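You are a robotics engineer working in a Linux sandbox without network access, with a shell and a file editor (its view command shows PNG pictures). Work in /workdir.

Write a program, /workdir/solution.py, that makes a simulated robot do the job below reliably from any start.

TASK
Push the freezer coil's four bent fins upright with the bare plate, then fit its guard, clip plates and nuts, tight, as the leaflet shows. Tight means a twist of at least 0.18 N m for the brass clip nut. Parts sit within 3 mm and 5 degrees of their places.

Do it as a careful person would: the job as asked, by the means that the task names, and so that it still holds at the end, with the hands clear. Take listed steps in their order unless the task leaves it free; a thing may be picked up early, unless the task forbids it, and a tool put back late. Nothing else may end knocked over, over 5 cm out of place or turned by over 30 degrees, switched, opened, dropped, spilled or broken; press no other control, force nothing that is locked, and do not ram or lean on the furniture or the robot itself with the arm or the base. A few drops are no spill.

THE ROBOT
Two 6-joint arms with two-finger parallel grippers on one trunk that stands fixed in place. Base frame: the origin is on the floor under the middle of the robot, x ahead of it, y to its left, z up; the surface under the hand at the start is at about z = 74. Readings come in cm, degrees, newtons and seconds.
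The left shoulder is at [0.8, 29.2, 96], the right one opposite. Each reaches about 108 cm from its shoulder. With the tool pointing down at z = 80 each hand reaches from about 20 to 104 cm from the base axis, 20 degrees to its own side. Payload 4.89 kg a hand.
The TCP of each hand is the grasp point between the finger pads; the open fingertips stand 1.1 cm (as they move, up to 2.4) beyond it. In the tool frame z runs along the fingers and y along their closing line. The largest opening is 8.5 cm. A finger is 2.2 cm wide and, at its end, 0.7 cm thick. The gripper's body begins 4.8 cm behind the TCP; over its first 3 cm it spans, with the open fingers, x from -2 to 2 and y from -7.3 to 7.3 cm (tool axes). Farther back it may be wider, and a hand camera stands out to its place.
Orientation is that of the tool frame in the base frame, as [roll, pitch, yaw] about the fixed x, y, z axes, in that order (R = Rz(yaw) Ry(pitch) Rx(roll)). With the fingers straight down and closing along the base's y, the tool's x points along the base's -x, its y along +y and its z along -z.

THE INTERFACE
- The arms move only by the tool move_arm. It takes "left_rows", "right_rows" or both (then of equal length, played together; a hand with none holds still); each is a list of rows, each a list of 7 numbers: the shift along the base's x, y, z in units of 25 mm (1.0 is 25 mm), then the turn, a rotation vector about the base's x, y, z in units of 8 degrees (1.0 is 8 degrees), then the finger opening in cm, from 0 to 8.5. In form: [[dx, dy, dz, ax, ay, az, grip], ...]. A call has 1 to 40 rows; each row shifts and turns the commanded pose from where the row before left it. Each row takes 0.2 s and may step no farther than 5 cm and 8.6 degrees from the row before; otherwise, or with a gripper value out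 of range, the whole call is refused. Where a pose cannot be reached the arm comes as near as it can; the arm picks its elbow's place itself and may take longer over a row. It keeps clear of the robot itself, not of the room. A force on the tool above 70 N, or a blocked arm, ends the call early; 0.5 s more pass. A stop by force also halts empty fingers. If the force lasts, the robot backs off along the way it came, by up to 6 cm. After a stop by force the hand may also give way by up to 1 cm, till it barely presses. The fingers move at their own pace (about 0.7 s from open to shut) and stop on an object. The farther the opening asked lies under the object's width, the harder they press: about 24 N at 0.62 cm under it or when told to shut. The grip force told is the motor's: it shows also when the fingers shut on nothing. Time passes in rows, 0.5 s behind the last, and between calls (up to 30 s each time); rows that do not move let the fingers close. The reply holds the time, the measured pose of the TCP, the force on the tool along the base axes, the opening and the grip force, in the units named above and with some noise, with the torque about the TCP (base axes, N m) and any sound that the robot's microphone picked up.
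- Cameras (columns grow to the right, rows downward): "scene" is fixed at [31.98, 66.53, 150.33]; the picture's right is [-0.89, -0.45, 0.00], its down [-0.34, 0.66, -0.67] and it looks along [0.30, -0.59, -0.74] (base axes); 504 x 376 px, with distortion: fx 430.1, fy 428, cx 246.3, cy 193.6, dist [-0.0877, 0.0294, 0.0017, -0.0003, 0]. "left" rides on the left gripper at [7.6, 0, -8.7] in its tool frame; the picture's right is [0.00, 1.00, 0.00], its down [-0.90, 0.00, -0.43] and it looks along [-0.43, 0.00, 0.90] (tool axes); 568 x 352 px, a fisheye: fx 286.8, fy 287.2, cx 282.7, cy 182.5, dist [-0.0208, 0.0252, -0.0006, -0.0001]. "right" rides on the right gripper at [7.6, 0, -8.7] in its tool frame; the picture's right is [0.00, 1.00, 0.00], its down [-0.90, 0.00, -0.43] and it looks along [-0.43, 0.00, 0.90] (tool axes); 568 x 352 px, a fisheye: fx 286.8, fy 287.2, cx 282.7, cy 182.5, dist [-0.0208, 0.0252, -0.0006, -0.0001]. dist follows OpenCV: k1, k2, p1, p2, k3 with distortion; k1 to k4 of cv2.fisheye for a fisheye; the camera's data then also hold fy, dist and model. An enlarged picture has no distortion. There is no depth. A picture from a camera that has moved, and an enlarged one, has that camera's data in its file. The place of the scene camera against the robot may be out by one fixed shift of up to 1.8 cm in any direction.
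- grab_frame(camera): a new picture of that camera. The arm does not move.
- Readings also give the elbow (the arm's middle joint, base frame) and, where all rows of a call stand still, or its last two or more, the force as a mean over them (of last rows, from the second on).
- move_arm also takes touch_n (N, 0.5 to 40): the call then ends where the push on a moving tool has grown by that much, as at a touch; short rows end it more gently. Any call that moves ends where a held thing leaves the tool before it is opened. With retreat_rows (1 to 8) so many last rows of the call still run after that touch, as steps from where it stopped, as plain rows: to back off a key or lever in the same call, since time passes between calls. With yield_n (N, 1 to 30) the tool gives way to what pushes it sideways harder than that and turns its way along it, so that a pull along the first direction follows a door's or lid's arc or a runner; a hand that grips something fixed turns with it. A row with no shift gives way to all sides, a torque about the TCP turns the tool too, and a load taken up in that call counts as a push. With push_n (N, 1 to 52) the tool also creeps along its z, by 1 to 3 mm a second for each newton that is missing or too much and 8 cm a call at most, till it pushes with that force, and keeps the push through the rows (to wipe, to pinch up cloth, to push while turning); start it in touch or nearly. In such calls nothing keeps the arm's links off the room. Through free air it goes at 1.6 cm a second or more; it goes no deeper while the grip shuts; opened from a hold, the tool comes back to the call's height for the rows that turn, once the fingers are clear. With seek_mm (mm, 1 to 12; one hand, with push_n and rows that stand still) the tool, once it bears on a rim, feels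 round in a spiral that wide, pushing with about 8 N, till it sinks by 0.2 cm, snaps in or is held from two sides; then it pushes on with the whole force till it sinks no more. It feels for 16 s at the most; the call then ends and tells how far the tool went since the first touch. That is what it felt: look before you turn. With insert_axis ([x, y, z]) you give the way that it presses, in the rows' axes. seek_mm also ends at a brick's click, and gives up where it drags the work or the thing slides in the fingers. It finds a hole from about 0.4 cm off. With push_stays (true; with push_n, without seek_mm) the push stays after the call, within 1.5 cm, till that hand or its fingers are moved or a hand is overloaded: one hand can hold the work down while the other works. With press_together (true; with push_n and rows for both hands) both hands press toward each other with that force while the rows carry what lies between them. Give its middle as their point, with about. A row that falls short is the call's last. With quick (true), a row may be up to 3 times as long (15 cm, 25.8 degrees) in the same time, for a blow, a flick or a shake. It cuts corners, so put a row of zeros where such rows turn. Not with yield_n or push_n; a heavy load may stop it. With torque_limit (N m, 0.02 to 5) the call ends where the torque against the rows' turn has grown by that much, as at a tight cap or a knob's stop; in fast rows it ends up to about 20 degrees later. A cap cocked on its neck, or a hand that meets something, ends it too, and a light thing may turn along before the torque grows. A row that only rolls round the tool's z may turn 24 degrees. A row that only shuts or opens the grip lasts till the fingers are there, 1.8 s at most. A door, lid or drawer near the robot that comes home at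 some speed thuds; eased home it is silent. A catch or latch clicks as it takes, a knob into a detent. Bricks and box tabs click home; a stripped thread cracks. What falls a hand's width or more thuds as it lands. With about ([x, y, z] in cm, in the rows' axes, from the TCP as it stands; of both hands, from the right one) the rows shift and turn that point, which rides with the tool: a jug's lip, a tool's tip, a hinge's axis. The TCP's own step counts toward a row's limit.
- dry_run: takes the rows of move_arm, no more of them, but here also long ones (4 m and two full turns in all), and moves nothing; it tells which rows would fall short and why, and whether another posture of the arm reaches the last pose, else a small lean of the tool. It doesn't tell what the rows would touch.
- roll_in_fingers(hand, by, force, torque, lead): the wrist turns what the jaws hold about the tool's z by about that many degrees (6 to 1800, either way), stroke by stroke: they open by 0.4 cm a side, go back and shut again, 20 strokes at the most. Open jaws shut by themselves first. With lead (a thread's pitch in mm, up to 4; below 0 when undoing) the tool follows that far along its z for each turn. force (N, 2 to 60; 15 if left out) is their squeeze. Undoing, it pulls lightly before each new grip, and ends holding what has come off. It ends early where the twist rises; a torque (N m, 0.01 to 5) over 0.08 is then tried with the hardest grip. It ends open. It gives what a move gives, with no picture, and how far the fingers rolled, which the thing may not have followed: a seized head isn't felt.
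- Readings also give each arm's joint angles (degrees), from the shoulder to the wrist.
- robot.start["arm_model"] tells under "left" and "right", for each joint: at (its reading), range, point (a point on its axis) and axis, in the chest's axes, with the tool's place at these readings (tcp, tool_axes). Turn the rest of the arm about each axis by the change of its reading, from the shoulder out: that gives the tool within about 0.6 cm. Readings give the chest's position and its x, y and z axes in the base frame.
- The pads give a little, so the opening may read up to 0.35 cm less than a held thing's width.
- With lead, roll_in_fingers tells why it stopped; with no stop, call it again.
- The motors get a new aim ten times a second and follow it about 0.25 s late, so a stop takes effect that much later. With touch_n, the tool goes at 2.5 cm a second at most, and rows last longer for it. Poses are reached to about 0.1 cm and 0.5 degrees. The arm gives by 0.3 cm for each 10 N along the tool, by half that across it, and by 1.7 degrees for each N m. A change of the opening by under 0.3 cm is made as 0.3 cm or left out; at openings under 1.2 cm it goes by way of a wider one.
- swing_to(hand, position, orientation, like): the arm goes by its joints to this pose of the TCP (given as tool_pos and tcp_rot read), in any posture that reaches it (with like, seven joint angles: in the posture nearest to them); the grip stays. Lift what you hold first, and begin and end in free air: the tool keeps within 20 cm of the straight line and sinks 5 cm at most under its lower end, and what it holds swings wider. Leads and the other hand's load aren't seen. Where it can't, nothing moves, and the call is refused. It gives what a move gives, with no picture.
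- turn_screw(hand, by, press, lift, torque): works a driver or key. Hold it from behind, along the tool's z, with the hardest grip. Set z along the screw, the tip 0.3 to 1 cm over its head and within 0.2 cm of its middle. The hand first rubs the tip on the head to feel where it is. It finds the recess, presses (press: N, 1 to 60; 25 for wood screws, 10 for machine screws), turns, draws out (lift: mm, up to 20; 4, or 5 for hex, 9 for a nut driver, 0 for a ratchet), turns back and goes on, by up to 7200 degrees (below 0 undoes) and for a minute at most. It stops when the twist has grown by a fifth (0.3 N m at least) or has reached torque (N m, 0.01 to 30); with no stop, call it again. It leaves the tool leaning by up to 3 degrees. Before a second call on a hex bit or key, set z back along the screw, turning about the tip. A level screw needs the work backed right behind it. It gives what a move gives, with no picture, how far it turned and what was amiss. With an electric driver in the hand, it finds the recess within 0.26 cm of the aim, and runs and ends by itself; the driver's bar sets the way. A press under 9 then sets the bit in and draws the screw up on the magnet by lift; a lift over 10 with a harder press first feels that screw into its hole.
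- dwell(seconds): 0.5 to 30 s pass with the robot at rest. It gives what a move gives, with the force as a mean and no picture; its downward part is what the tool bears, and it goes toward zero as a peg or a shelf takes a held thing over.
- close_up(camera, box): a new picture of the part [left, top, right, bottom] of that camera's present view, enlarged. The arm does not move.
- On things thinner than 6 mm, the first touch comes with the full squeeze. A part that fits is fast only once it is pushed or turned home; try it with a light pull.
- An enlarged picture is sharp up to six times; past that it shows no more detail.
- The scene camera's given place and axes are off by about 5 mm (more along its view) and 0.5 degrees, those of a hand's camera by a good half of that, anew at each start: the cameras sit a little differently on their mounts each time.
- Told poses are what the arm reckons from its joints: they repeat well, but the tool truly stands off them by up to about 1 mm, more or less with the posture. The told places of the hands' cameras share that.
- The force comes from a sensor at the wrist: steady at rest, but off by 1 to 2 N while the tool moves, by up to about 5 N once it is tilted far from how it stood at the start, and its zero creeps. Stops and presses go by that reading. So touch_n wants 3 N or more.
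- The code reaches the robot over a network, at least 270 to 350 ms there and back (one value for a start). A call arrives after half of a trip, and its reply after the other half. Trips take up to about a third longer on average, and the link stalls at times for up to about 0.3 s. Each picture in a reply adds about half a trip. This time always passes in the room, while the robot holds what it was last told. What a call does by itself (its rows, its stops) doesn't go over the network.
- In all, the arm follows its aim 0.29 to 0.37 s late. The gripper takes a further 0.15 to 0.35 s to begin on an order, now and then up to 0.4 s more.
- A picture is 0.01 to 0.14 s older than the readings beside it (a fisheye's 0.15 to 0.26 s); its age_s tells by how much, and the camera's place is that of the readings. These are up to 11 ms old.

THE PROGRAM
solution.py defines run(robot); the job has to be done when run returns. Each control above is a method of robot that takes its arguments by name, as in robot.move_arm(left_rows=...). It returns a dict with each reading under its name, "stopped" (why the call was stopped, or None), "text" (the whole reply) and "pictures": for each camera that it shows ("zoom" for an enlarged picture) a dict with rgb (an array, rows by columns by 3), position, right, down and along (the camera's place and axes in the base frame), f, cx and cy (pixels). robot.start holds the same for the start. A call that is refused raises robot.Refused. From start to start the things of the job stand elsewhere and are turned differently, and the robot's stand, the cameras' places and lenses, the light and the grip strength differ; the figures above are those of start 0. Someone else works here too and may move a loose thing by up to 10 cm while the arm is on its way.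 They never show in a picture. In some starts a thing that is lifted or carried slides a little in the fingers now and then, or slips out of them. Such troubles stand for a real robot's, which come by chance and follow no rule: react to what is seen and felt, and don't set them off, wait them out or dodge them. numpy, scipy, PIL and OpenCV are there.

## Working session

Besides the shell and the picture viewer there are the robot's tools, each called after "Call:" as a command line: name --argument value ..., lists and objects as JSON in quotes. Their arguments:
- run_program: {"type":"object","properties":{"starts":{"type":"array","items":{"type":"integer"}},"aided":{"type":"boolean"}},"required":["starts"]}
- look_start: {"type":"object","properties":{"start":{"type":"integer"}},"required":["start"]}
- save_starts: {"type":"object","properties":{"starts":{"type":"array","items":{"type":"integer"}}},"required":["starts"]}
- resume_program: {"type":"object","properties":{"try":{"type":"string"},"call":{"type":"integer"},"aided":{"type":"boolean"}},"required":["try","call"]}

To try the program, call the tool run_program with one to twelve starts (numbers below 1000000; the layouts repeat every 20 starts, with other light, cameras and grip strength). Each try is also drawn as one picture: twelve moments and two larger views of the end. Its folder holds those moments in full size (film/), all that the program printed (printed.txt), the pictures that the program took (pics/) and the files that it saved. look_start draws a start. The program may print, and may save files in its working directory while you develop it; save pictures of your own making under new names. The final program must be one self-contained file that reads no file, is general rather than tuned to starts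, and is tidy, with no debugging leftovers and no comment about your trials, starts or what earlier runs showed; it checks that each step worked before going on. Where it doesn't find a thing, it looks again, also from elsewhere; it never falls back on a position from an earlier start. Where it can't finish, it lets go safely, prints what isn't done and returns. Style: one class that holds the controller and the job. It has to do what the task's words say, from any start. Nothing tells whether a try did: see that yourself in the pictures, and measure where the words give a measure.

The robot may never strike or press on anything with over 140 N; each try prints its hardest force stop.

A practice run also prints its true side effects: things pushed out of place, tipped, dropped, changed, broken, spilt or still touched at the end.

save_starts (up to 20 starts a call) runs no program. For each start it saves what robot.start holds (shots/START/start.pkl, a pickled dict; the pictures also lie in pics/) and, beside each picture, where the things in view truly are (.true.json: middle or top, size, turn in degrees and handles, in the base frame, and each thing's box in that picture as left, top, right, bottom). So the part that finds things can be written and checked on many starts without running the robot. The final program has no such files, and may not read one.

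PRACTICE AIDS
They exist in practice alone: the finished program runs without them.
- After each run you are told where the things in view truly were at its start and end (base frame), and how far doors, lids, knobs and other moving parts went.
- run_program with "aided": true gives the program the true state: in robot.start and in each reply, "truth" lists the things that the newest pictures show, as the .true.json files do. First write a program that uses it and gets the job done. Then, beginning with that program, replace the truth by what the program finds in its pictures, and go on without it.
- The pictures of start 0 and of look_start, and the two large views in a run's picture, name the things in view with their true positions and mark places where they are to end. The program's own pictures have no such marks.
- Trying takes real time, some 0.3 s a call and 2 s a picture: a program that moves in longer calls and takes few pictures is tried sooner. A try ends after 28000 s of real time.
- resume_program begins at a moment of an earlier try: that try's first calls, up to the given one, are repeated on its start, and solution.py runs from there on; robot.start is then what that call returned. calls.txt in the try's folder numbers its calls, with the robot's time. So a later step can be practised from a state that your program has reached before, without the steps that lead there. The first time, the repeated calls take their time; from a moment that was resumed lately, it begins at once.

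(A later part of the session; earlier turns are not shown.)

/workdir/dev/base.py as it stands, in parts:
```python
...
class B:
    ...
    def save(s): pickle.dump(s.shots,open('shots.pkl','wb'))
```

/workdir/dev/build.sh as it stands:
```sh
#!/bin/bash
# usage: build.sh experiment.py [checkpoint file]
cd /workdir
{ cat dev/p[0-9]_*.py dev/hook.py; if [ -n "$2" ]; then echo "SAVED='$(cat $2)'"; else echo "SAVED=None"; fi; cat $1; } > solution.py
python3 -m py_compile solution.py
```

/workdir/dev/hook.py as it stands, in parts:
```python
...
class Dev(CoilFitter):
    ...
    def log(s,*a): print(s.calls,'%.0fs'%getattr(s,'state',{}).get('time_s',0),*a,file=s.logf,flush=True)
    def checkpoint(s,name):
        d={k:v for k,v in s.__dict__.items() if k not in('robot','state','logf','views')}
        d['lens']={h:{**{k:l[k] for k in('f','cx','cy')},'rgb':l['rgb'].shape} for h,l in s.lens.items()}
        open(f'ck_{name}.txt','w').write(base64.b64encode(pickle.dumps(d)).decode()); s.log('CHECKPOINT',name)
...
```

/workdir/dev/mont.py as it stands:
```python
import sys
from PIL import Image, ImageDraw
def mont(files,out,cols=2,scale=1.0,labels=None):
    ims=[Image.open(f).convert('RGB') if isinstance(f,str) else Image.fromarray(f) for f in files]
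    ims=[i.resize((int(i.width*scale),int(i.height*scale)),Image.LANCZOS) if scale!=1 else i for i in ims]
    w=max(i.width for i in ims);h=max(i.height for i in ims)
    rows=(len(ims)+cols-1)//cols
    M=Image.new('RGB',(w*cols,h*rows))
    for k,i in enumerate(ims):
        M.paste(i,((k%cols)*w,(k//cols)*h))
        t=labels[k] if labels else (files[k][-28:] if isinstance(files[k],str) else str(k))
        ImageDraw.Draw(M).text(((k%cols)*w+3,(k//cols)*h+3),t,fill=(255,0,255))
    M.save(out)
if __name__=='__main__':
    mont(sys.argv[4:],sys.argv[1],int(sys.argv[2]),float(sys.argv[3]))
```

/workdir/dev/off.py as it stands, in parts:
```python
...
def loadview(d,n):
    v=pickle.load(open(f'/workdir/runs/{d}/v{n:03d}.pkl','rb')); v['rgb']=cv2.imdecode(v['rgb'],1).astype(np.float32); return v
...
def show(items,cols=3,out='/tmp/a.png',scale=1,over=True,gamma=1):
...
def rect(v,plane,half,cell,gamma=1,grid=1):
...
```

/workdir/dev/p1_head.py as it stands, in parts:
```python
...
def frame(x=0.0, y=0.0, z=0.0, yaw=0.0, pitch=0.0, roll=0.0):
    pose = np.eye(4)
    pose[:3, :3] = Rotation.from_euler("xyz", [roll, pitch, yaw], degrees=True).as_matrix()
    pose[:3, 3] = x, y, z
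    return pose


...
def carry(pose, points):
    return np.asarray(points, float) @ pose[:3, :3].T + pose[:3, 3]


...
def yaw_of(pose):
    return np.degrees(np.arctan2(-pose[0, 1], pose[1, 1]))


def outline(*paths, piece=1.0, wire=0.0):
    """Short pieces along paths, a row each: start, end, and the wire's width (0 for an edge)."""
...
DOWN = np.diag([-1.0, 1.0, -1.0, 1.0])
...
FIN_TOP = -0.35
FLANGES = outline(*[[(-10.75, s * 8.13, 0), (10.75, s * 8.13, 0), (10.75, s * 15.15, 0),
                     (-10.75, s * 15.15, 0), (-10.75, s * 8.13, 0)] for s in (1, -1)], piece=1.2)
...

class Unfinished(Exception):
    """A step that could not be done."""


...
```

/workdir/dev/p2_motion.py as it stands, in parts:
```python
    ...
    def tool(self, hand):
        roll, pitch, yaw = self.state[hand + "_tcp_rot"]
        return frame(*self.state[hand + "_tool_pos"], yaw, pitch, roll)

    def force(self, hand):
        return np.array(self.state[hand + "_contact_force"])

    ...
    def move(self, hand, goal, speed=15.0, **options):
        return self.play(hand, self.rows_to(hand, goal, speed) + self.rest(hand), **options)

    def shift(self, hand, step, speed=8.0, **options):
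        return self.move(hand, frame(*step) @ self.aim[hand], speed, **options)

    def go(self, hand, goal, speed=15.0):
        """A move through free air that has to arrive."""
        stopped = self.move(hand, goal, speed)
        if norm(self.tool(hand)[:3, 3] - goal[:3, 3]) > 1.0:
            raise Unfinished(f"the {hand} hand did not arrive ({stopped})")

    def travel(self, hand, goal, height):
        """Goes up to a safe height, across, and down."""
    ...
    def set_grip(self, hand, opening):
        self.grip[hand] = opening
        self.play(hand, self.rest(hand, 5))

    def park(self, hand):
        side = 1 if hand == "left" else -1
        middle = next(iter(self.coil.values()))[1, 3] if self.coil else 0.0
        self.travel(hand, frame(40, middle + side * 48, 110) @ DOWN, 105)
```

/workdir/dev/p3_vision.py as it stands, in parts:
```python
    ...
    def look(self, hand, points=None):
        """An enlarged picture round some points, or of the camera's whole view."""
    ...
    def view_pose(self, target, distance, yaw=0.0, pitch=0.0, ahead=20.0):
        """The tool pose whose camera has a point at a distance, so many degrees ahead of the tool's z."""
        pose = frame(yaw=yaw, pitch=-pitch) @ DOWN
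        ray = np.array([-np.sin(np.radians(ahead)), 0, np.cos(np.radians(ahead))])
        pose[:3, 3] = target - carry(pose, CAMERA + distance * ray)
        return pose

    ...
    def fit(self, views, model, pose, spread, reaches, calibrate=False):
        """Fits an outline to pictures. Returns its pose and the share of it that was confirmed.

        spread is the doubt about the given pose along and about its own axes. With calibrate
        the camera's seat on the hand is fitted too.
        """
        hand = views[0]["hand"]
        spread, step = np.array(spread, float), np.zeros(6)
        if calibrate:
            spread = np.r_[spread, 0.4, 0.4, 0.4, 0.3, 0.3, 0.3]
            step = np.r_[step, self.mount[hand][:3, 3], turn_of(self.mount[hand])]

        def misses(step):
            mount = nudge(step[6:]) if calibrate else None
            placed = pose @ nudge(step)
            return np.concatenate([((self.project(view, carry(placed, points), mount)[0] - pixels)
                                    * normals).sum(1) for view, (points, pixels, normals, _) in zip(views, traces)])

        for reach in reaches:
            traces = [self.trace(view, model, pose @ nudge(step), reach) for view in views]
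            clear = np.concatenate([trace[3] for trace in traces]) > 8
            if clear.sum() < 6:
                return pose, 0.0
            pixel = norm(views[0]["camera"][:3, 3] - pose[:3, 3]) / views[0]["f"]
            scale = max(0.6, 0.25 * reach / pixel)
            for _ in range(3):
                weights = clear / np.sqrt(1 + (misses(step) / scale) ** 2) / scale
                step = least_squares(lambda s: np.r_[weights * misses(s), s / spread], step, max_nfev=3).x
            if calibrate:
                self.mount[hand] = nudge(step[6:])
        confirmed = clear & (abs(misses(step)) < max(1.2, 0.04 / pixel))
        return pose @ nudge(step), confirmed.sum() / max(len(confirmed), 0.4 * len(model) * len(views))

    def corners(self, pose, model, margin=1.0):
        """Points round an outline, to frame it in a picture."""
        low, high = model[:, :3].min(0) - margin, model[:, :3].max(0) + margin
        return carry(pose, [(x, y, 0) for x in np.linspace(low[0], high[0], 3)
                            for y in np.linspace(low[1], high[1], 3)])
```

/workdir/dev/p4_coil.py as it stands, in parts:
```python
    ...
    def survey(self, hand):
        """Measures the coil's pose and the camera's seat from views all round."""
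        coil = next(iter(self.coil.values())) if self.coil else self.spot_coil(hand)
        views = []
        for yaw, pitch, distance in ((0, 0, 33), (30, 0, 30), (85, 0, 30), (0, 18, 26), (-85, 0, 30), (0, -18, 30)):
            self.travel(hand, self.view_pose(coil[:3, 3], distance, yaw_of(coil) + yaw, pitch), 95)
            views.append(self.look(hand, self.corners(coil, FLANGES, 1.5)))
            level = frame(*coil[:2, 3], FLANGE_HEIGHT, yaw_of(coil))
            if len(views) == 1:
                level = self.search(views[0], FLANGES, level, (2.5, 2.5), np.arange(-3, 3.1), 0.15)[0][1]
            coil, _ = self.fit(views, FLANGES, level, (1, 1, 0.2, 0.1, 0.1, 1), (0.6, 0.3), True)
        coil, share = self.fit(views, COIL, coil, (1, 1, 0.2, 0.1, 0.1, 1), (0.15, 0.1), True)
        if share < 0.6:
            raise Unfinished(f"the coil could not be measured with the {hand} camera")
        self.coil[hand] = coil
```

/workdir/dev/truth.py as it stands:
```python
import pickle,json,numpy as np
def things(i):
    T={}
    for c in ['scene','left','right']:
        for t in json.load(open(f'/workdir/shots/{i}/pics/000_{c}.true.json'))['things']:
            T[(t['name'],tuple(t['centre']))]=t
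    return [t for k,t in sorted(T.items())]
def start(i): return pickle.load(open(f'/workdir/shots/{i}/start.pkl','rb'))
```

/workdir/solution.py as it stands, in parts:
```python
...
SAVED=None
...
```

View /tmp/a.png

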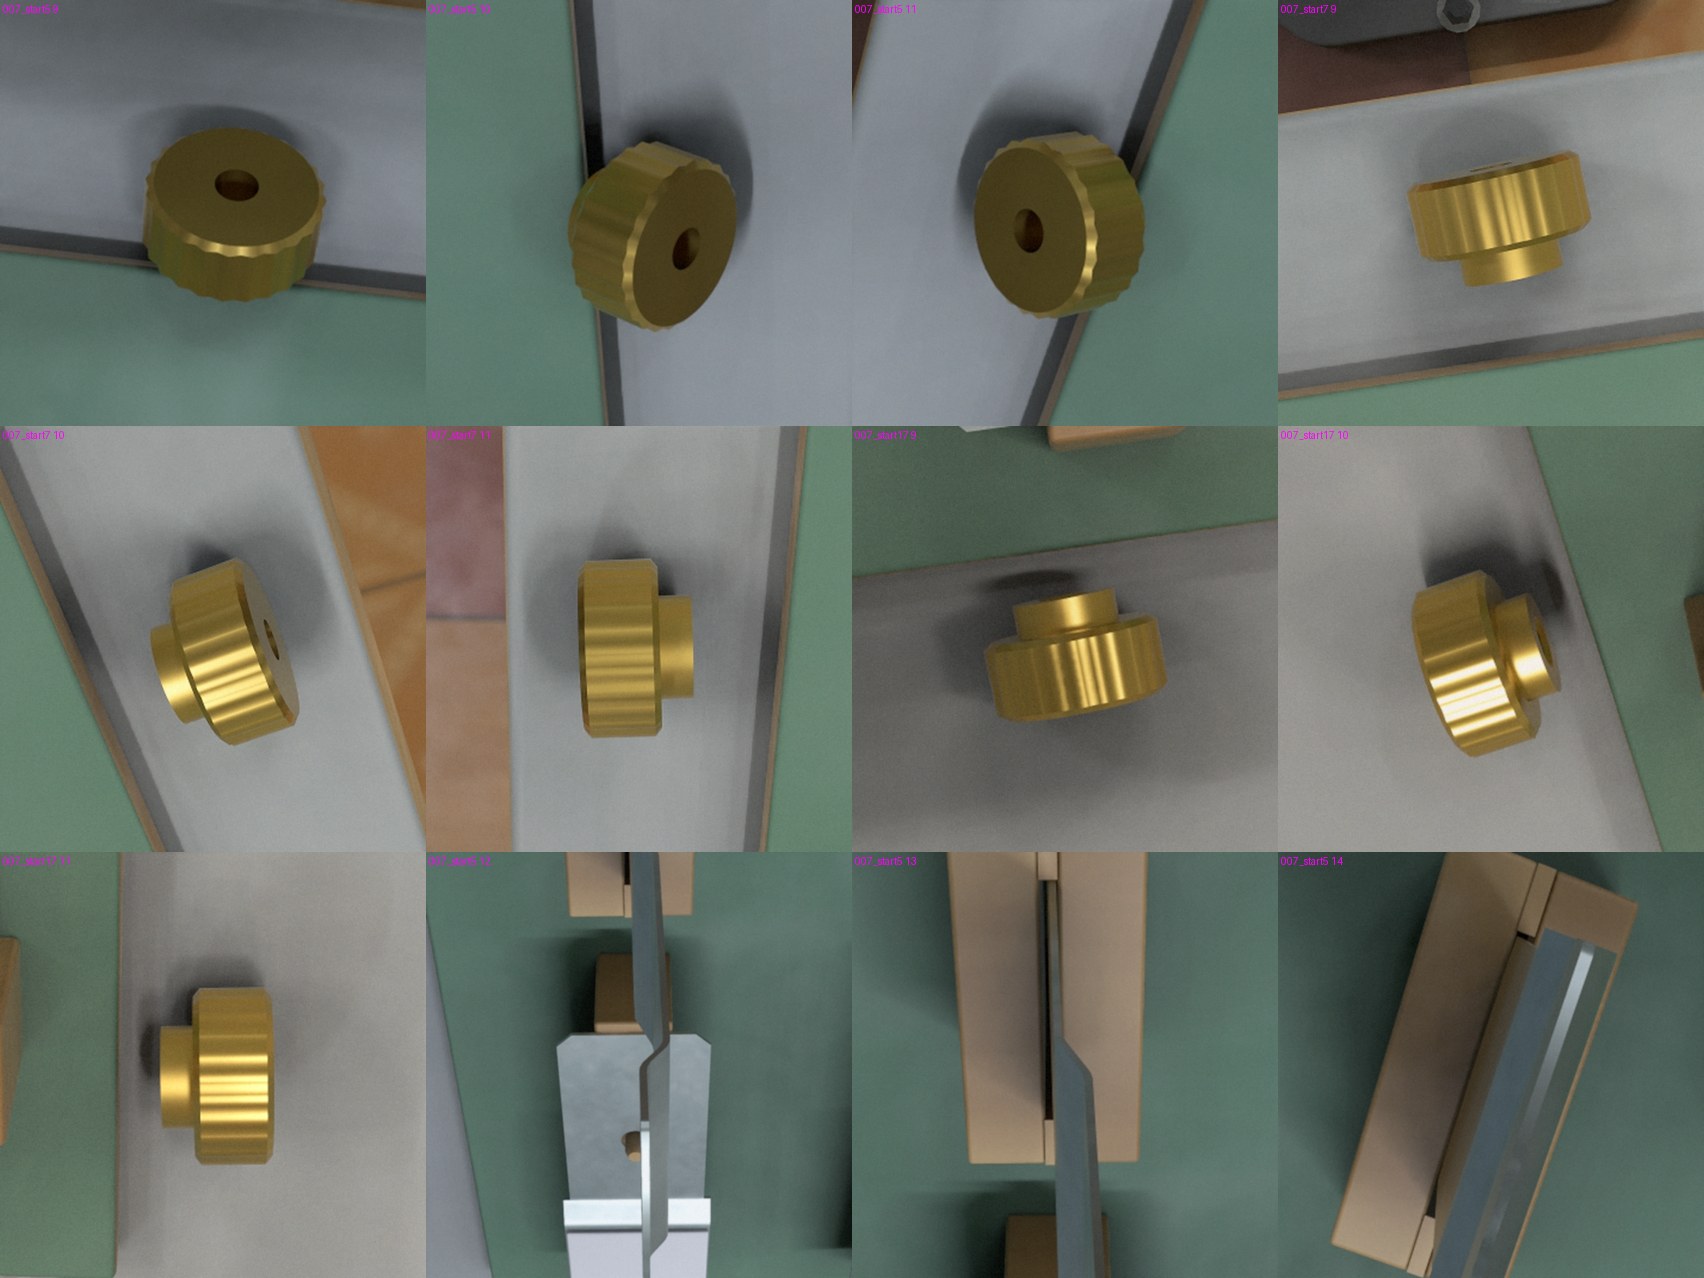

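```bash
cd /workdir; python3 - <<'E'
import re
p='dev/p3_vision.py';s=open(p).read()
old=s[s.index("            for _ in range(3):\n                weights"):s.index("            if calibrate:\n                self.mount[hand] = nudge")]
new='''            for _ in range(4):
                now = misses(step)
                slopes = np.column_stack([(misses(step + 1e-4 * unit) - now) / 1e-4 for unit in np.eye(len(step))])
                weighted = slopes.T * clear / (scale ** 2 + now ** 2)
                step = step - np.linalg.solve(weighted @ slopes + np.diag(spread ** -2.0),
                                              weighted @ now + step / spread ** 2)
'''
s=s.replace(old,new);open(p,'w').write(s)
p='dev/p4_coil.py';s=open(p).read()
old=s[s.index("        for yaw, pitch, distance in"):s.index("            views.append(self.look(hand, self.corners(coil, FLANGES, 1.5)))")]
new='''        for side, yaw, pitch, distance in ((0, 0, 0, 33), (-10, 0, 0, 23), (10, 0, 0, 23), (0, 30, 15, 28),
                                           (0, 85, 0, 30), (0, 0, -18, 30), (0, -85, 0, 30)):
            self.travel(hand, self.view_pose(carry(coil, (0, side, 0)), distance, yaw_of(coil) + yaw, pitch), 94)
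'''
s=s.replace(old,new);open(p,'w').write(s)
p='dev/p1_head.py';s=open(p).read()
s=s.replace('''

class Unfinished''','''
# The bare plate's frame lies in its tip, z along it; its bridge stands out towards y.
BRIDGE_RISE = 0.38
BARE_PLATE = outline(*[[(s * 2.0, 0, 3.4), (s * 2.0, 0, 7.2)] for s in (1, -1)],
                     *[[(s * 2.22, BRIDGE_RISE, 8.5), (s * 2.22, BRIDGE_RISE, 12.7)] for s in (1, -1)],
                     [(-2.22, 0, 13.4), (-2.22, 0, 14.35), (2.22, 0, 14.35), (2.22, 0, 13.4)], piece=0.6)


class Unfinished''');open(p,'w').write(s)
E
cat > /tmp/e.py <<'E'
def run(robot):
    s=Dev(robot); h='right'
    s.park('left'); s.survey('left'); s.park('left'); s.survey(h); s.checkpoint('survey'); C=s.coil[h]; Y=yaw_of(C)
    P=C@frame(-11.5,-30.2,-7.0); views=[]
    for yaw in(-50,50):
        s.travel(h,s.view_pose(carry(P,(0,0,9)),24,Y+yaw,25,22),102); views.append(s.look(h,carry(P,[(x,0,z) for x in(-3,3) for z in(2,15.5)])))
    P,sh=s.fit(views,BARE_PLATE,P,(.3,.2,.1,2,1,1),(.6,.3,.15))
    s.log('plate in coil',inv(C)@P)
    s.P=P; s.checkpoint('plate')
    G=P@frame(0,BRIDGE_RISE,11.1)@DOWN
    s.travel(h,G@frame(z=-8),102); s.set_grip(h,2.0)
    s.move(h,G,5,touch_n=5); s.look(h,carry(P,[(x,y,z) for x in(-3,3) for y in(-2,2) for z in(2,15.5)]))
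    s.set_grip(h,0); s.look(h,carry(P,[(x,y,z) for x in(-3,3) for y in(-2,2) for z in(2,15.5)]))
    s.shift(h,(0,0,5),3); s.shift(h,(0,0,12))
    s.go(h,C@frame(-14,-8,22)@DOWN); s.checkpoint('held')
    T=s.tool(h); Q=T@inv(G)@P
    pts=carry(Q,[(x,y,z) for x in(-3,3) for y in(-2,2) for z in(-1,15.5)])
    s.look(h,pts); s.look(h,carry(Q,[(x,y,z) for x in(-2,2) for y in(-1,1) for z in(0,3)]))
    s.travel('left',s.view_pose(carry(Q,(0,0,7)),30,Y-90,55,25),105); s.look('left',pts)
    s.go(h,s.aim[h]@frame(yaw=90)); s.look('left',pts)
E
dev/build.sh /tmp/e.py
```

```text
(no output)
```

Call:
run_program --starts '[7]'

```text
start 7: the program ran to its end; ended at 128 s after 60 calls; force stops 0; side effects: fin tool is still touched; picture: runs/008_start7/film.png
truly, at the start (base frame, cm): wire guard middle [43.3, 54.4, 76.2], turned 7.0 degrees; padded clip plate middle [51.3, -0.1, 78.0], turned 9.0 degrees; padded clip plate middle [52.6, -9.0, 78.0], turned 9.0 degrees; brass clip nut middle [33.9, -7.1, 75.7], turned 84.0 degrees; brass clip nut middle [28.0, 4.3, 75.3], turned 102.0 degrees; standing bare plate middle [38.3, -10.9, 82.1], turned 99.0 degrees; second bent freezer fin middle [49.0, 22.6, 80.7], turned to 22.0 degrees (shut 0.0, open 33.0); fourth bent freezer fin middle [49.4, 16.0, 80.7], turned to 22.0 degrees (shut 0.0, open 33.0); freezer coil leaflet middle [73.2, 20.9, 87.3], turned -78.0 degrees; first bent freezer fin middle [39.9, 24.6, 80.7], turned to 22.0 degrees (shut 0.0, open 33.0); folded work shirt middle [54.1, -36.0, 76.9], turned -80.0 degrees; folded work shirt middle [55.7, -35.3, 74.9], turned -83.0 degrees; freezer coil middle [45.0, 20.7, 78.9], turned -81.0 degrees; third bent freezer fin middle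 [42.1, 18.5, 80.7], turned to 22.0 degrees (shut 0.0, open 33.0); green kit board middle [42.6, 20.3, 76.2], turned -81.0 degrees; short return bend middle [55.2, 76.5, 76.7], turned -81.0 degrees
truly, at the end (base frame, cm): wire guard middle [43.3, 54.4, 76.2], turned 7.0 degrees; padded clip plate middle [51.3, -0.1, 78.0], turned 9.0 degrees; padded clip plate middle [52.6, -9.0, 78.0], turned 9.0 degrees; brass clip nut middle [33.9, -7.1, 75.7], turned 84.0 degrees; brass clip nut middle [28.0, 4.3, 75.3], turned 102.0 degrees; standing bare plate middle [32.2, 10.6, 100.0], turned 7.0 degrees; third bent freezer fin middle [42.1, 18.5, 80.7], turned to 22.0 degrees (shut 0.0, open 33.0); first bent freezer fin middle [39.9, 24.6, 80.7], turned to 22.0 degrees (shut 0.0, open 33.0); fourth bent freezer fin middle [49.3, 16.0, 80.7], turned to 22.0 degrees (shut 0.0, open 33.0); freezer coil middle [45.0, 20.7, 78.9], turned -81.0 degrees; second bent freezer fin middle [49.0, 22.6, 80.7], turned to 22.0 degrees (shut 0.0, open 33.0); green kit board middle [42.6, 20.3, 76.2], turned -81.0 degrees
truly, parts that move: second bent freezer fin turns from 0 (shut) to 33 (open) degrees: 22 at the start, 22 to 22 on the way, 22 at the end; fourth bent freezer fin turns from 0 (shut) to 33 (open) degrees: 22 at the start, 22 to 22 on the way, 22 at the end; first bent freezer fin turns from 0 (shut) to 33 (open) degrees: 22 at the start, 22 to 22 on the way, 22 at the end; third bent freezer fin turns from 0 (shut) to 33 (open) degrees: 22 at the start, 22 to 22 on the way, 22 at the end
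```

```bash
cd /workdir; grep -E 'fit COIL' runs/008_start7/log.txt | cut -c1-200; sed -n '/CHECKPOINT survey/,$p' runs/008_start7/log.txt | cut -c1-200
```

```text
19 37s fit COIL [3, 4, 5, 6, 7, 8, 9] share 1.00 at [45.   20.66 81.93] yaw 8.76 step [0.   0.   0.01] [ 0.02  0.01 -0.01] mount [-0.01 -0.01 -0.4 ][ 0.24 -0.14  0.02]
35 72s fit COIL [10, 11, 12, 13, 14, 15, 16] share 0.99 at [44.99 20.7  81.76] yaw 8.70 step [ 0.    0.   -0.02] [-0.01  0.03 -0.01] mount [-0.18  0.15  0.18][-0.14 -0.39 -0.12]
35 72s CHECKPOINT survey
36 72s    . move r  [ 44.48  23.35 101.99] [-180.    -0.1  103.6] F [0.0, 0.0, 0.0] T [-0.01, 0.0, -0.02] op 8.53 0.2  
37 74s    . move r  [ 32.9   -6.32 102.  ] [179.9  24.8 138.6] F [-0.4, -1.2, 0.1] T [0.17, -0.01, 0.08] op 8.53 0.0  
38 78s    . move r  [32.91 -6.29 95.48] [179.9  24.8 138.6] F [-0.6, -1.2, 0.5] T [0.16, -0.02, 0.09] op 8.53 0.1  
39 80s look right 17
40 80s    . move r  [ 32.9   -6.31 102.05] [179.9  24.8 138.6] F [-0.3, -1.5, 0.1] T [0.19, 0.02, 0.07] op 8.53 0.0  
41 82s    . move r  [ 34.54 -16.96 101.99] [-180.    25.1 -121.2] F [-0.8, -0.2, 0.7] T [0.02, -0.09, 0.0] op 8.53 0.0  
42 87s    . move r  [ 34.52 -16.98  95.48] [-180.    25.1 -121.3] F [-0.9, -0.4, 0.7] T [0.03, -0.11, 0.0] op 8.53 0.0  
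43 89s look right 18
43 89s fit BARE_PLATE [17, 18] share 0.46 at [ 38.2  -11.22  74.8 ] yaw 8.71 step [-0.02 -0.33  0.03] [-1.51  0.16 -0.  ] 
43 89s plate in coil [[  1.     0.     0.   -11.52]
 [ -0.     1.     0.03 -30.53]
 [ -0.    -0.03   1.    -6.97]
 [  0.     0.     0.     1.  ]]
43 89s CHECKPOINT plate
44 89s    . move r  [ 34.55 -16.96 102.  ] [-180.    25.1 -121.3] F [-1.1, -0.7, 0.1] T [0.11, -0.14, -0.02] op 8.53 0.0  
45 92s    . move r  [ 38.16 -10.29 101.96] [-178.5   -0.2 -171. ] F [0.1, -0.8, 0.3] T [0.1, 0.03, -0.01] op 8.53 0.1  
46 94s    . move r  [ 38.19 -10.26  93.86] [-178.5   -0.2 -171. ] F [0.2, -0.7, 0.8] T [0.08, 0.03, -0.01] op 8.53 0.1  
47 96s    . move r  [ 38.19 -10.26  93.87] [-178.5   -0.2 -171. ] F [0.1, -0.5, 0.5] T [0.06, 0.03, -0.02] op 2.0 0.0  
48 100s    . move r {'touch_n': 5} [ 38.12 -10.53  85.9 ] [-178.6   -0.2 -171. ] F [0.2, -0.2, 0.7] T [0.03, 0.04, 0.01] op 2.0 0.0  
49 104s look right 19
50 104s    . move r  [ 38.12 -10.59  85.87] [-179.    -0.2 -171.2] F [0.7, -3.2, 0.4] T [0.31, 0.12, -0.13] op 0.25 39.1  
51 107s look right 20
52 107s    . move r  [ 38.16 -10.53  90.89] [-178.6   -0.2 -171. ] F [-0.2, -0.5, -0.8] T [0.05, -0.03, -0.02] op 0.2 38.3  
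53 111s    . move r  [ 38.15 -10.51 102.89] [-178.6   -0.2 -171. ] F [0.2, -0.2, -0.5] T [0.03, 0.03, -0.03] op 0.2 38.5  
54 114s    . move r  [ 32.37  10.72 103.78] [ 179.9    0.  -171. ] F [0.2, -1.0, -0.4] T [0.15, 0.04, -0.01] op 0.2 38.4  
54 117s CHECKPOINT held
55 117s look right 21
56 117s look right 22
57 117s    . move l  [ 29.63  28.17 106.1 ] [179.7  55.   98.5] F [-2.1, -1.3, 1.7] T [0.3, -0.07, 0.23] op 8.53 0.1  
58 123s look left 23
59 123s    . move r  [ 32.38  10.69 103.79] [180.   -0.2  98.9] F [0.0, -0.3, -0.4] T [0.03, 0.01, 0.0] op 0.2 38.4  
60 127s look left 24
```

```bash
cd /workdir; python3 - <<'E'
exec(open('/workdir/dev/off.py').read())
d='008_start7'
import shutil; shutil.copy(f'runs/{d}/f018.pkl',f'runs/{d}/f017.pkl')
show([(d,n) for n in range(17,25)],4,scale=.85,gamma=.8)
E
```

```text
(no output)
```

View /tmp/a.png

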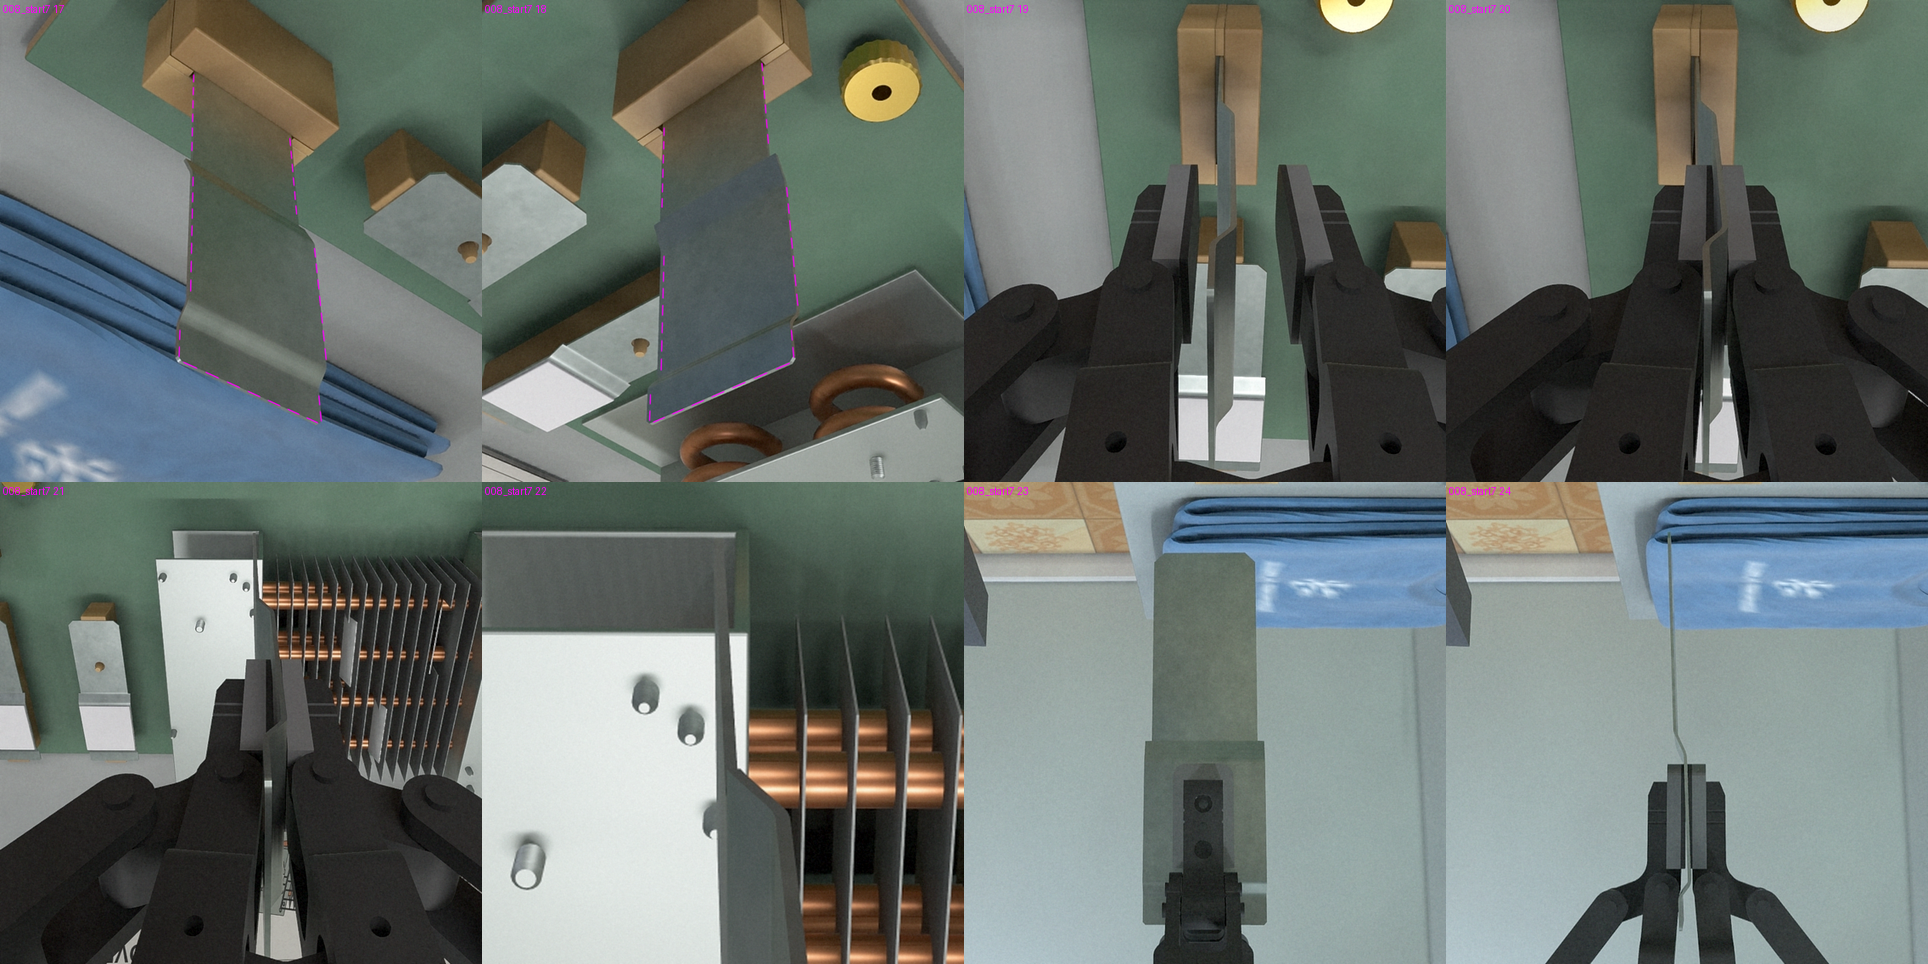

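```bash
cd /workdir; python3 - <<'E'
exec(open('/workdir/dev/off.py').read())
d='008_start7'
v=loadview(d,22);T=v['tool']@DOWN
a=rect(loadview(d,23),T@frame(z=-4,roll=90),(3.5,8.5),.02,.7)
T2=frame(32.38,10.69,103.79,98.9,-.2,180)@DOWN
b=rect(loadview(d,24),T2@frame(x=-2,z=-4,yaw=90,roll=90),(2,8.5),.02,.7)
c=rect(v,T@frame(x=-2,z=-7,yaw=90,roll=90),(1.5,5),.0118,.7,.5)
e=rect(loadview(d,21),T@frame(x=-2.2,z=-4,yaw=90,roll=90),(2,8.5),.02,.7)
print((inv(v['tool'])@v['camera']@v['mount'])[:3,3])
M=np.hstack([x[:848] for x in(a,b,c,e)]);from PIL import Image;Image.fromarray(M).save('/tmp/a.png')
E
```

```text
[ 7.44 -0.26 -8.61]
```

View /tmp/a.png

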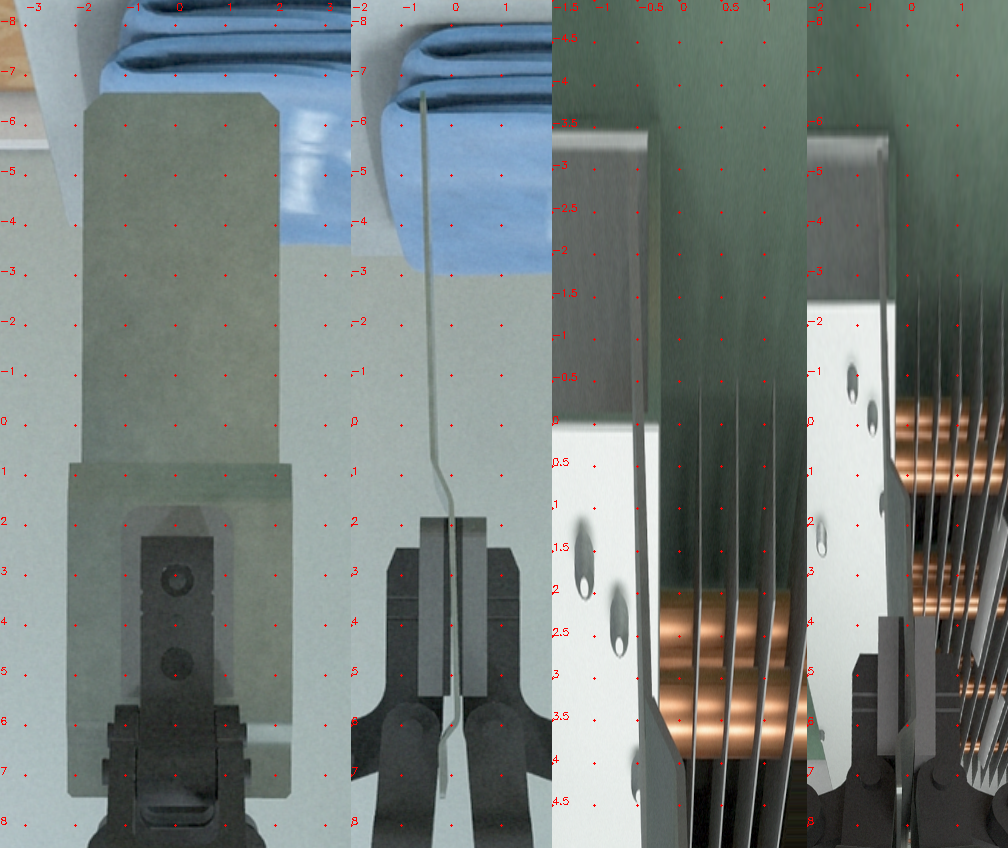

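```bash
cd /workdir; python3 - <<'E'
p='dev/p1_head.py';s=open(p).read()
old=s[s.index("BARE_PLATE = outline"):s.index("\n\nclass Unfinished")]
new='''BARE_PLATE = outline([(-2.0, 0, 7.3), (-2.0, 0, 0.38), (-1.62, 0, 0), (1.62, 0, 0), (2.0, 0, 0.38), (2.0, 0, 7.3)],
                     *[[(s * 2.22, BRIDGE_RISE, 8.5), (s * 2.22, BRIDGE_RISE, 12.7)] for s in (1, -1)],
                     [(-2.22, 0, 13.4), (-2.22, 0, 14.35), (2.22, 0, 14.35), (2.22, 0, 13.4)], piece=0.6)
STANDING_PLATE = BARE_PLATE[np.minimum(BARE_PLATE[:, 2], BARE_PLATE[:, 5]) > 3.4]
BLADE_EDGE = outline([(-2.0, -0.05, 0.5), (-2.0, -0.05, 7.2)], piece=0.4)
SLOT = frame(-11.52, -30.5, -7.0)
# Each bent flap: its middle along the fin, the fin's place, and the side that it leans to.
FLAPS = ((-4.45, 5, -1), (4.25, 1, 1), (-3.25, -2, 1), (3.55, -5, -1))
'''
s=s.replace(old,new);open(p,'w').write(s)
E
cat > /tmp/e.py <<'E'
def run(robot):
    s=Dev(robot,SAVED); h='right'; C=s.coil[h]; Y=yaw_of(C)
    H=inv(s.P@frame(0,BRIDGE_RISE,11.1)@DOWN)@s.P
    H=H@frame(0,BRIDGE_RISE,10.5)@frame(roll=-1.6)@frame(0,-BRIDGE_RISE,-10.5)
    s.go(h,C@frame(3,11.8,3)@inv(H))
    Q=s.tool(h)@H
    s.travel('left',s.view_pose(carry(Q,(0,0,6)),28,Y-90,45,20),102)
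    v=s.look('left',carry(Q,[(x,0,z) for x in(-3.5,3.5) for z in(-1,15.5)]))
    Q,_=s.fit([v],BARE_PLATE,Q,(.3,.02,.3,.1,2,.1),(.5,.25,.12))
    v=s.look(h,carry(Q,[(-2,y,z) for y in(-.7,.7) for z in(-.3,7.3)]))
    Q,_=s.fit([v],BLADE_EDGE,Q,(.01,.2,.01,1,.01,.01),(.2,.1,.05))
    H=inv(s.tool(h))@Q; s.log('H',H); s.H=H; s.checkpoint('meas')
    for k,(x,y,sg) in enumerate(FLAPS[:2]):
        G=C@frame(x,y+sg*.81,FIN_TOP)
        s.travel(h,G@frame(z=.4)@inv(H),C[2,3]+13.5)
        s.log('tip',(inv(C)@s.tool(h)@H)[:3,3])
        s.look(h,carry(G,[(-2.5,y,z) for y in(-1.5,1.5) for z in(-1,2)]))
        s.shift(h,(0,0,-1.2),1,touch_n=3)
        s.log('tip',(inv(C)@s.tool(h)@H)[:3,3])
        s.look(h,carry(G,[(-2.5,y,z) for y in(-1.5,1.5) for z in(-1,2)]))
        for i in range(10 if k==0 else 7):
            s.shift(h,-sg*.12*C[:3,1],.6)
            s.log('tip',(inv(C)@s.tool(h)@H)[:3,3],'F',s.force(h)@C[:3,:3])
            if abs(s.force(h)@C[:3,1])>10: break
        s.look(h,carry(G,[(-2.5,y,z) for y in(-1.5,1.5) for z in(-1,2)]))
        s.move(h,C@frame(x,y+sg*.45,FIN_TOP-.8)@inv(H),2)
        s.shift(h,(0,0,3))
        s.look(h,carry(G,[(x,y,0) for y in(-1.5,1.5) for x in(-3.5,3.5)]))
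E
dev/build.sh /tmp/e.py runs/008_start7/ck_held.txt
```

```text
(no output)
```

Call:
resume_program --try "008_start7" --call 54

```text
start 7: the program ran to its end; ended at 186 s after 41 calls; force stops 0; side effects: fin tool is still touched; picture: runs/009_start7/film.png
truly, at the start (base frame, cm): wire guard middle [43.3, 54.4, 76.2], turned 7.0 degrees; padded clip plate middle [51.3, -0.1, 78.0], turned 9.0 degrees; padded clip plate middle [52.6, -9.0, 78.0], turned 9.0 degrees; brass clip nut middle [33.9, -7.1, 75.7], turned 84.0 degrees; brass clip nut middle [28.0, 4.3, 75.3], turned 102.0 degrees; standing bare plate middle [38.3, -10.9, 82.1], turned 99.0 degrees; second bent freezer fin middle [49.0, 22.6, 80.7], turned to 22.0 degrees (shut 0.0, open 33.0); fourth bent freezer fin middle [49.4, 16.0, 80.7], turned to 22.0 degrees (shut 0.0, open 33.0); freezer coil leaflet middle [73.2, 20.9, 87.3], turned -78.0 degrees; first bent freezer fin middle [39.9, 24.6, 80.7], turned to 22.0 degrees (shut 0.0, open 33.0); folded work shirt middle [54.1, -36.0, 76.9], turned -80.0 degrees; folded work shirt middle [55.7, -35.3, 74.9], turned -83.0 degrees; freezer coil middle [45.0, 20.7, 78.9], turned -81.0 degrees; third bent freezer fin middle [42.1, 18.5, 80.7], turned to 22.0 degrees (shut 0.0, open 33.0); green kit board middle [42.6, 20.3, 76.2], turned -81.0 degrees; short return bend middle [55.2, 76.5, 76.7], turned -81.0 degrees
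truly, at the end (base frame, cm): wire guard middle [43.3, 54.4, 76.2], turned 7.0 degrees; padded clip plate middle [51.3, -0.1, 78.0], turned 9.0 degrees; padded clip plate middle [52.6, -9.0, 78.0], turned 9.0 degrees; brass clip nut middle [33.9, -7.1, 75.7], turned 84.0 degrees; brass clip nut middle [28.0, 4.3, 75.3], turned 102.0 degrees; standing bare plate middle [49.0, 22.9, 91.2], turned 100.0 degrees; second bent freezer fin middle [49.1, 22.3, 80.7], turned to 0.2 degrees (shut 0.0, open 33.0); fourth bent freezer fin middle [49.3, 16.0, 80.7], turned to 22.0 degrees (shut 0.0, open 33.0); third bent freezer fin middle [42.1, 18.5, 80.7], turned to 22.0 degrees (shut 0.0, open 33.0); first bent freezer fin middle [39.8, 25.2, 80.7], turned to -15.7 degrees (shut 0.0, open 33.0); freezer coil middle [45.0, 20.7, 78.9], turned -81.0 degrees; green kit board middle [42.6, 20.3, 76.2], turned -81.0 degrees; freezer coil leaflet middle [73.2, 20.9, 87.3], turned -78.0 degrees; short return bend middle [49.7, 75.7, 76.7], turned -81.0 degrees; short return bend middle [55.2, 76.5, 76.7], turned -81.0 degrees; short return bend middle [48.6, 83.2, 76.7], turned -81.0 degrees
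truly, parts that move: second bent freezer fin turns from 0 (shut) to 33 (open) degrees: 22 at the start, 0.2 to 22 on the way, 0.2 at the end; fourth bent freezer fin turns from 0 (shut) to 33 (open) degrees: 22 at the start, 22 to 22 on the way, 22 at the end; first bent freezer fin turns from 0 (shut) to 33 (open) degrees: 22 at the start, -15.7 to 22 on the way, -15.7 at the end; third bent freezer fin turns from 0 (shut) to 33 (open) degrees: 22 at the start, 22 to 22 on the way, 22 at the end
```

```bash
cd /workdir; grep -E 'fit|tip|stop|touch' runs/009_start7/log.txt | cut -c1-200; grep -A3 'H \[' runs/009_start7/log.txt;  python3 - <<'E'
exec(open('/workdir/dev/off.py').read())
show([('009_start7',n) for n in (23,24,25,26,27,28,31,32)],4,scale=.7,gamma=.8)
E
```

```text
58 126s fit BARE_PLATE [21] share 0.57 at [46.17 32.88 84.58] yaw 9.00 step [ 0.05  0.03 -0.22] [-0.05 -0.14 -0.  ] 
59 126s fit BLADE_EDGE [22] share 1.00 at [46.16 32.96 84.58] yaw 9.00 step [-0.    0.07  0.  ] [ 0.48  0.   -0.  ] 
61 131s tip [-4.45  4.19  0.05]
63 131s    . move r {'touch_n': 3} [39.88 24.48 91.99] [ 178.8   -0.2 -171. ] F [0.2, -0.1, 0.3] T [0.01, 0.02, 0.01] op 0.2 38.7  
63 135s tip [-4.45  4.19 -1.11]
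65 137s tip [-4.43  4.28 -1.14] F [ 0.02 -0.51  0.1 ]
66 139s tip [-4.45  4.31 -1.17] F [ 0.17 -1.54  0.  ]
67 141s tip [-4.46  4.5  -1.13] F [ 0.14 -1.74 -0.2 ]
68 143s tip [-4.47  4.62 -1.14] F [ 0.46 -2.3   0.5 ]
69 144s tip [-4.48  4.72 -1.15] F [ 0.46 -2.3  -0.2 ]
70 146s tip [-4.48  4.86 -1.13] F [ 0.69 -2.13  0.1 ]
71 148s tip [-4.48  5.   -1.11] F [ 0.11 -1.94 -0.4 ]
72 150s tip [-4.48  5.05 -1.11] F [ 0.23 -2.46 -0.2 ]
73 152s tip [-4.48  5.16 -1.14] F [ 0.66 -2.93  0.2 ]
74 154s tip [-4.49  5.29 -1.15] F [ 0.81 -2.65  0.4 ]
81 164s tip [4.23 1.93 0.04]
83 164s    . move r {'touch_n': 3} [48.83 23.5  91.94] [ 178.6   -0.3 -171.1] F [0.1, -0.2, 0.0] T [0.0, 0.02, 0.0] op 0.2 38.6  
83 168s tip [ 4.23  1.91 -1.14]
85 170s tip [ 4.23  1.83 -1.14] F [-0.14 -0.28 -0.1 ]
86 172s tip [ 4.2   1.81 -1.17] F [0.23 1.48 0.4 ]
87 174s tip [ 4.23  1.64 -1.17] F [-0.72  1.93  0.2 ]
88 176s tip [ 4.24  1.47 -1.16] F [-0.34  1.77  0.1 ]
89 178s tip [ 4.21  1.37 -1.16] F [0.07 1.1  0.4 ]
90 179s tip [ 4.21  1.25 -1.18] F [-0.41  1.28 -0.2 ]
91 181s tip [ 4.26  1.14 -1.1 ] F [-0.82  1.24  0.3 ]
59 126s H [[-1.   -0.    0.   -0.06]
 [ 0.    1.    0.02 -0.56]
 [-0.    0.02 -1.   11.32]
 [ 0.    0.    0.    1.  ]]Traceback (most recent call last):
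  File "<stdin>", line 2, in <module>
  File "<string>", line 38, in show
  File "<string>", line 24, in loadview
FileNotFoundError: [Errno 2] No such file or directory: '/workdir/runs/009_start7/v031.pkl'
```

View /tmp/a.png

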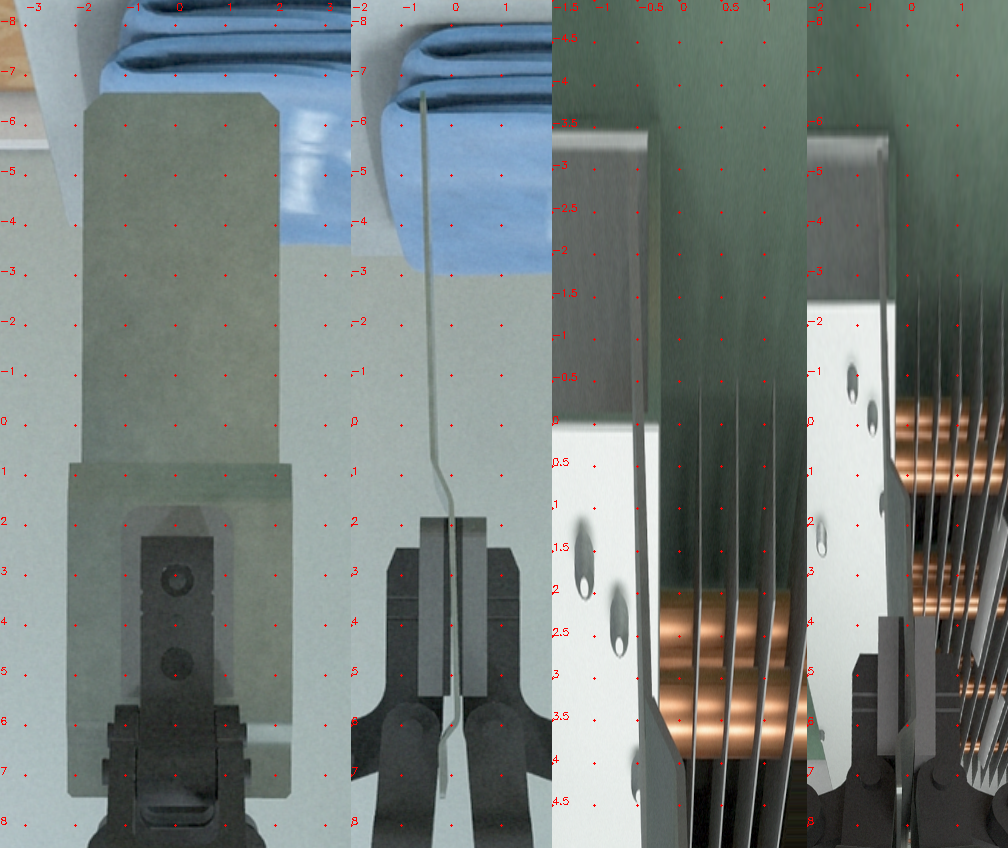

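```bash
cd /workdir; python3 - <<'E'
exec(open('/workdir/dev/off.py').read())
show([('009_start7',n) for n in (21,22,23,24,27,28,29,30)],4,scale=.7,gamma=.8)
E
```

```text
(no output)
```

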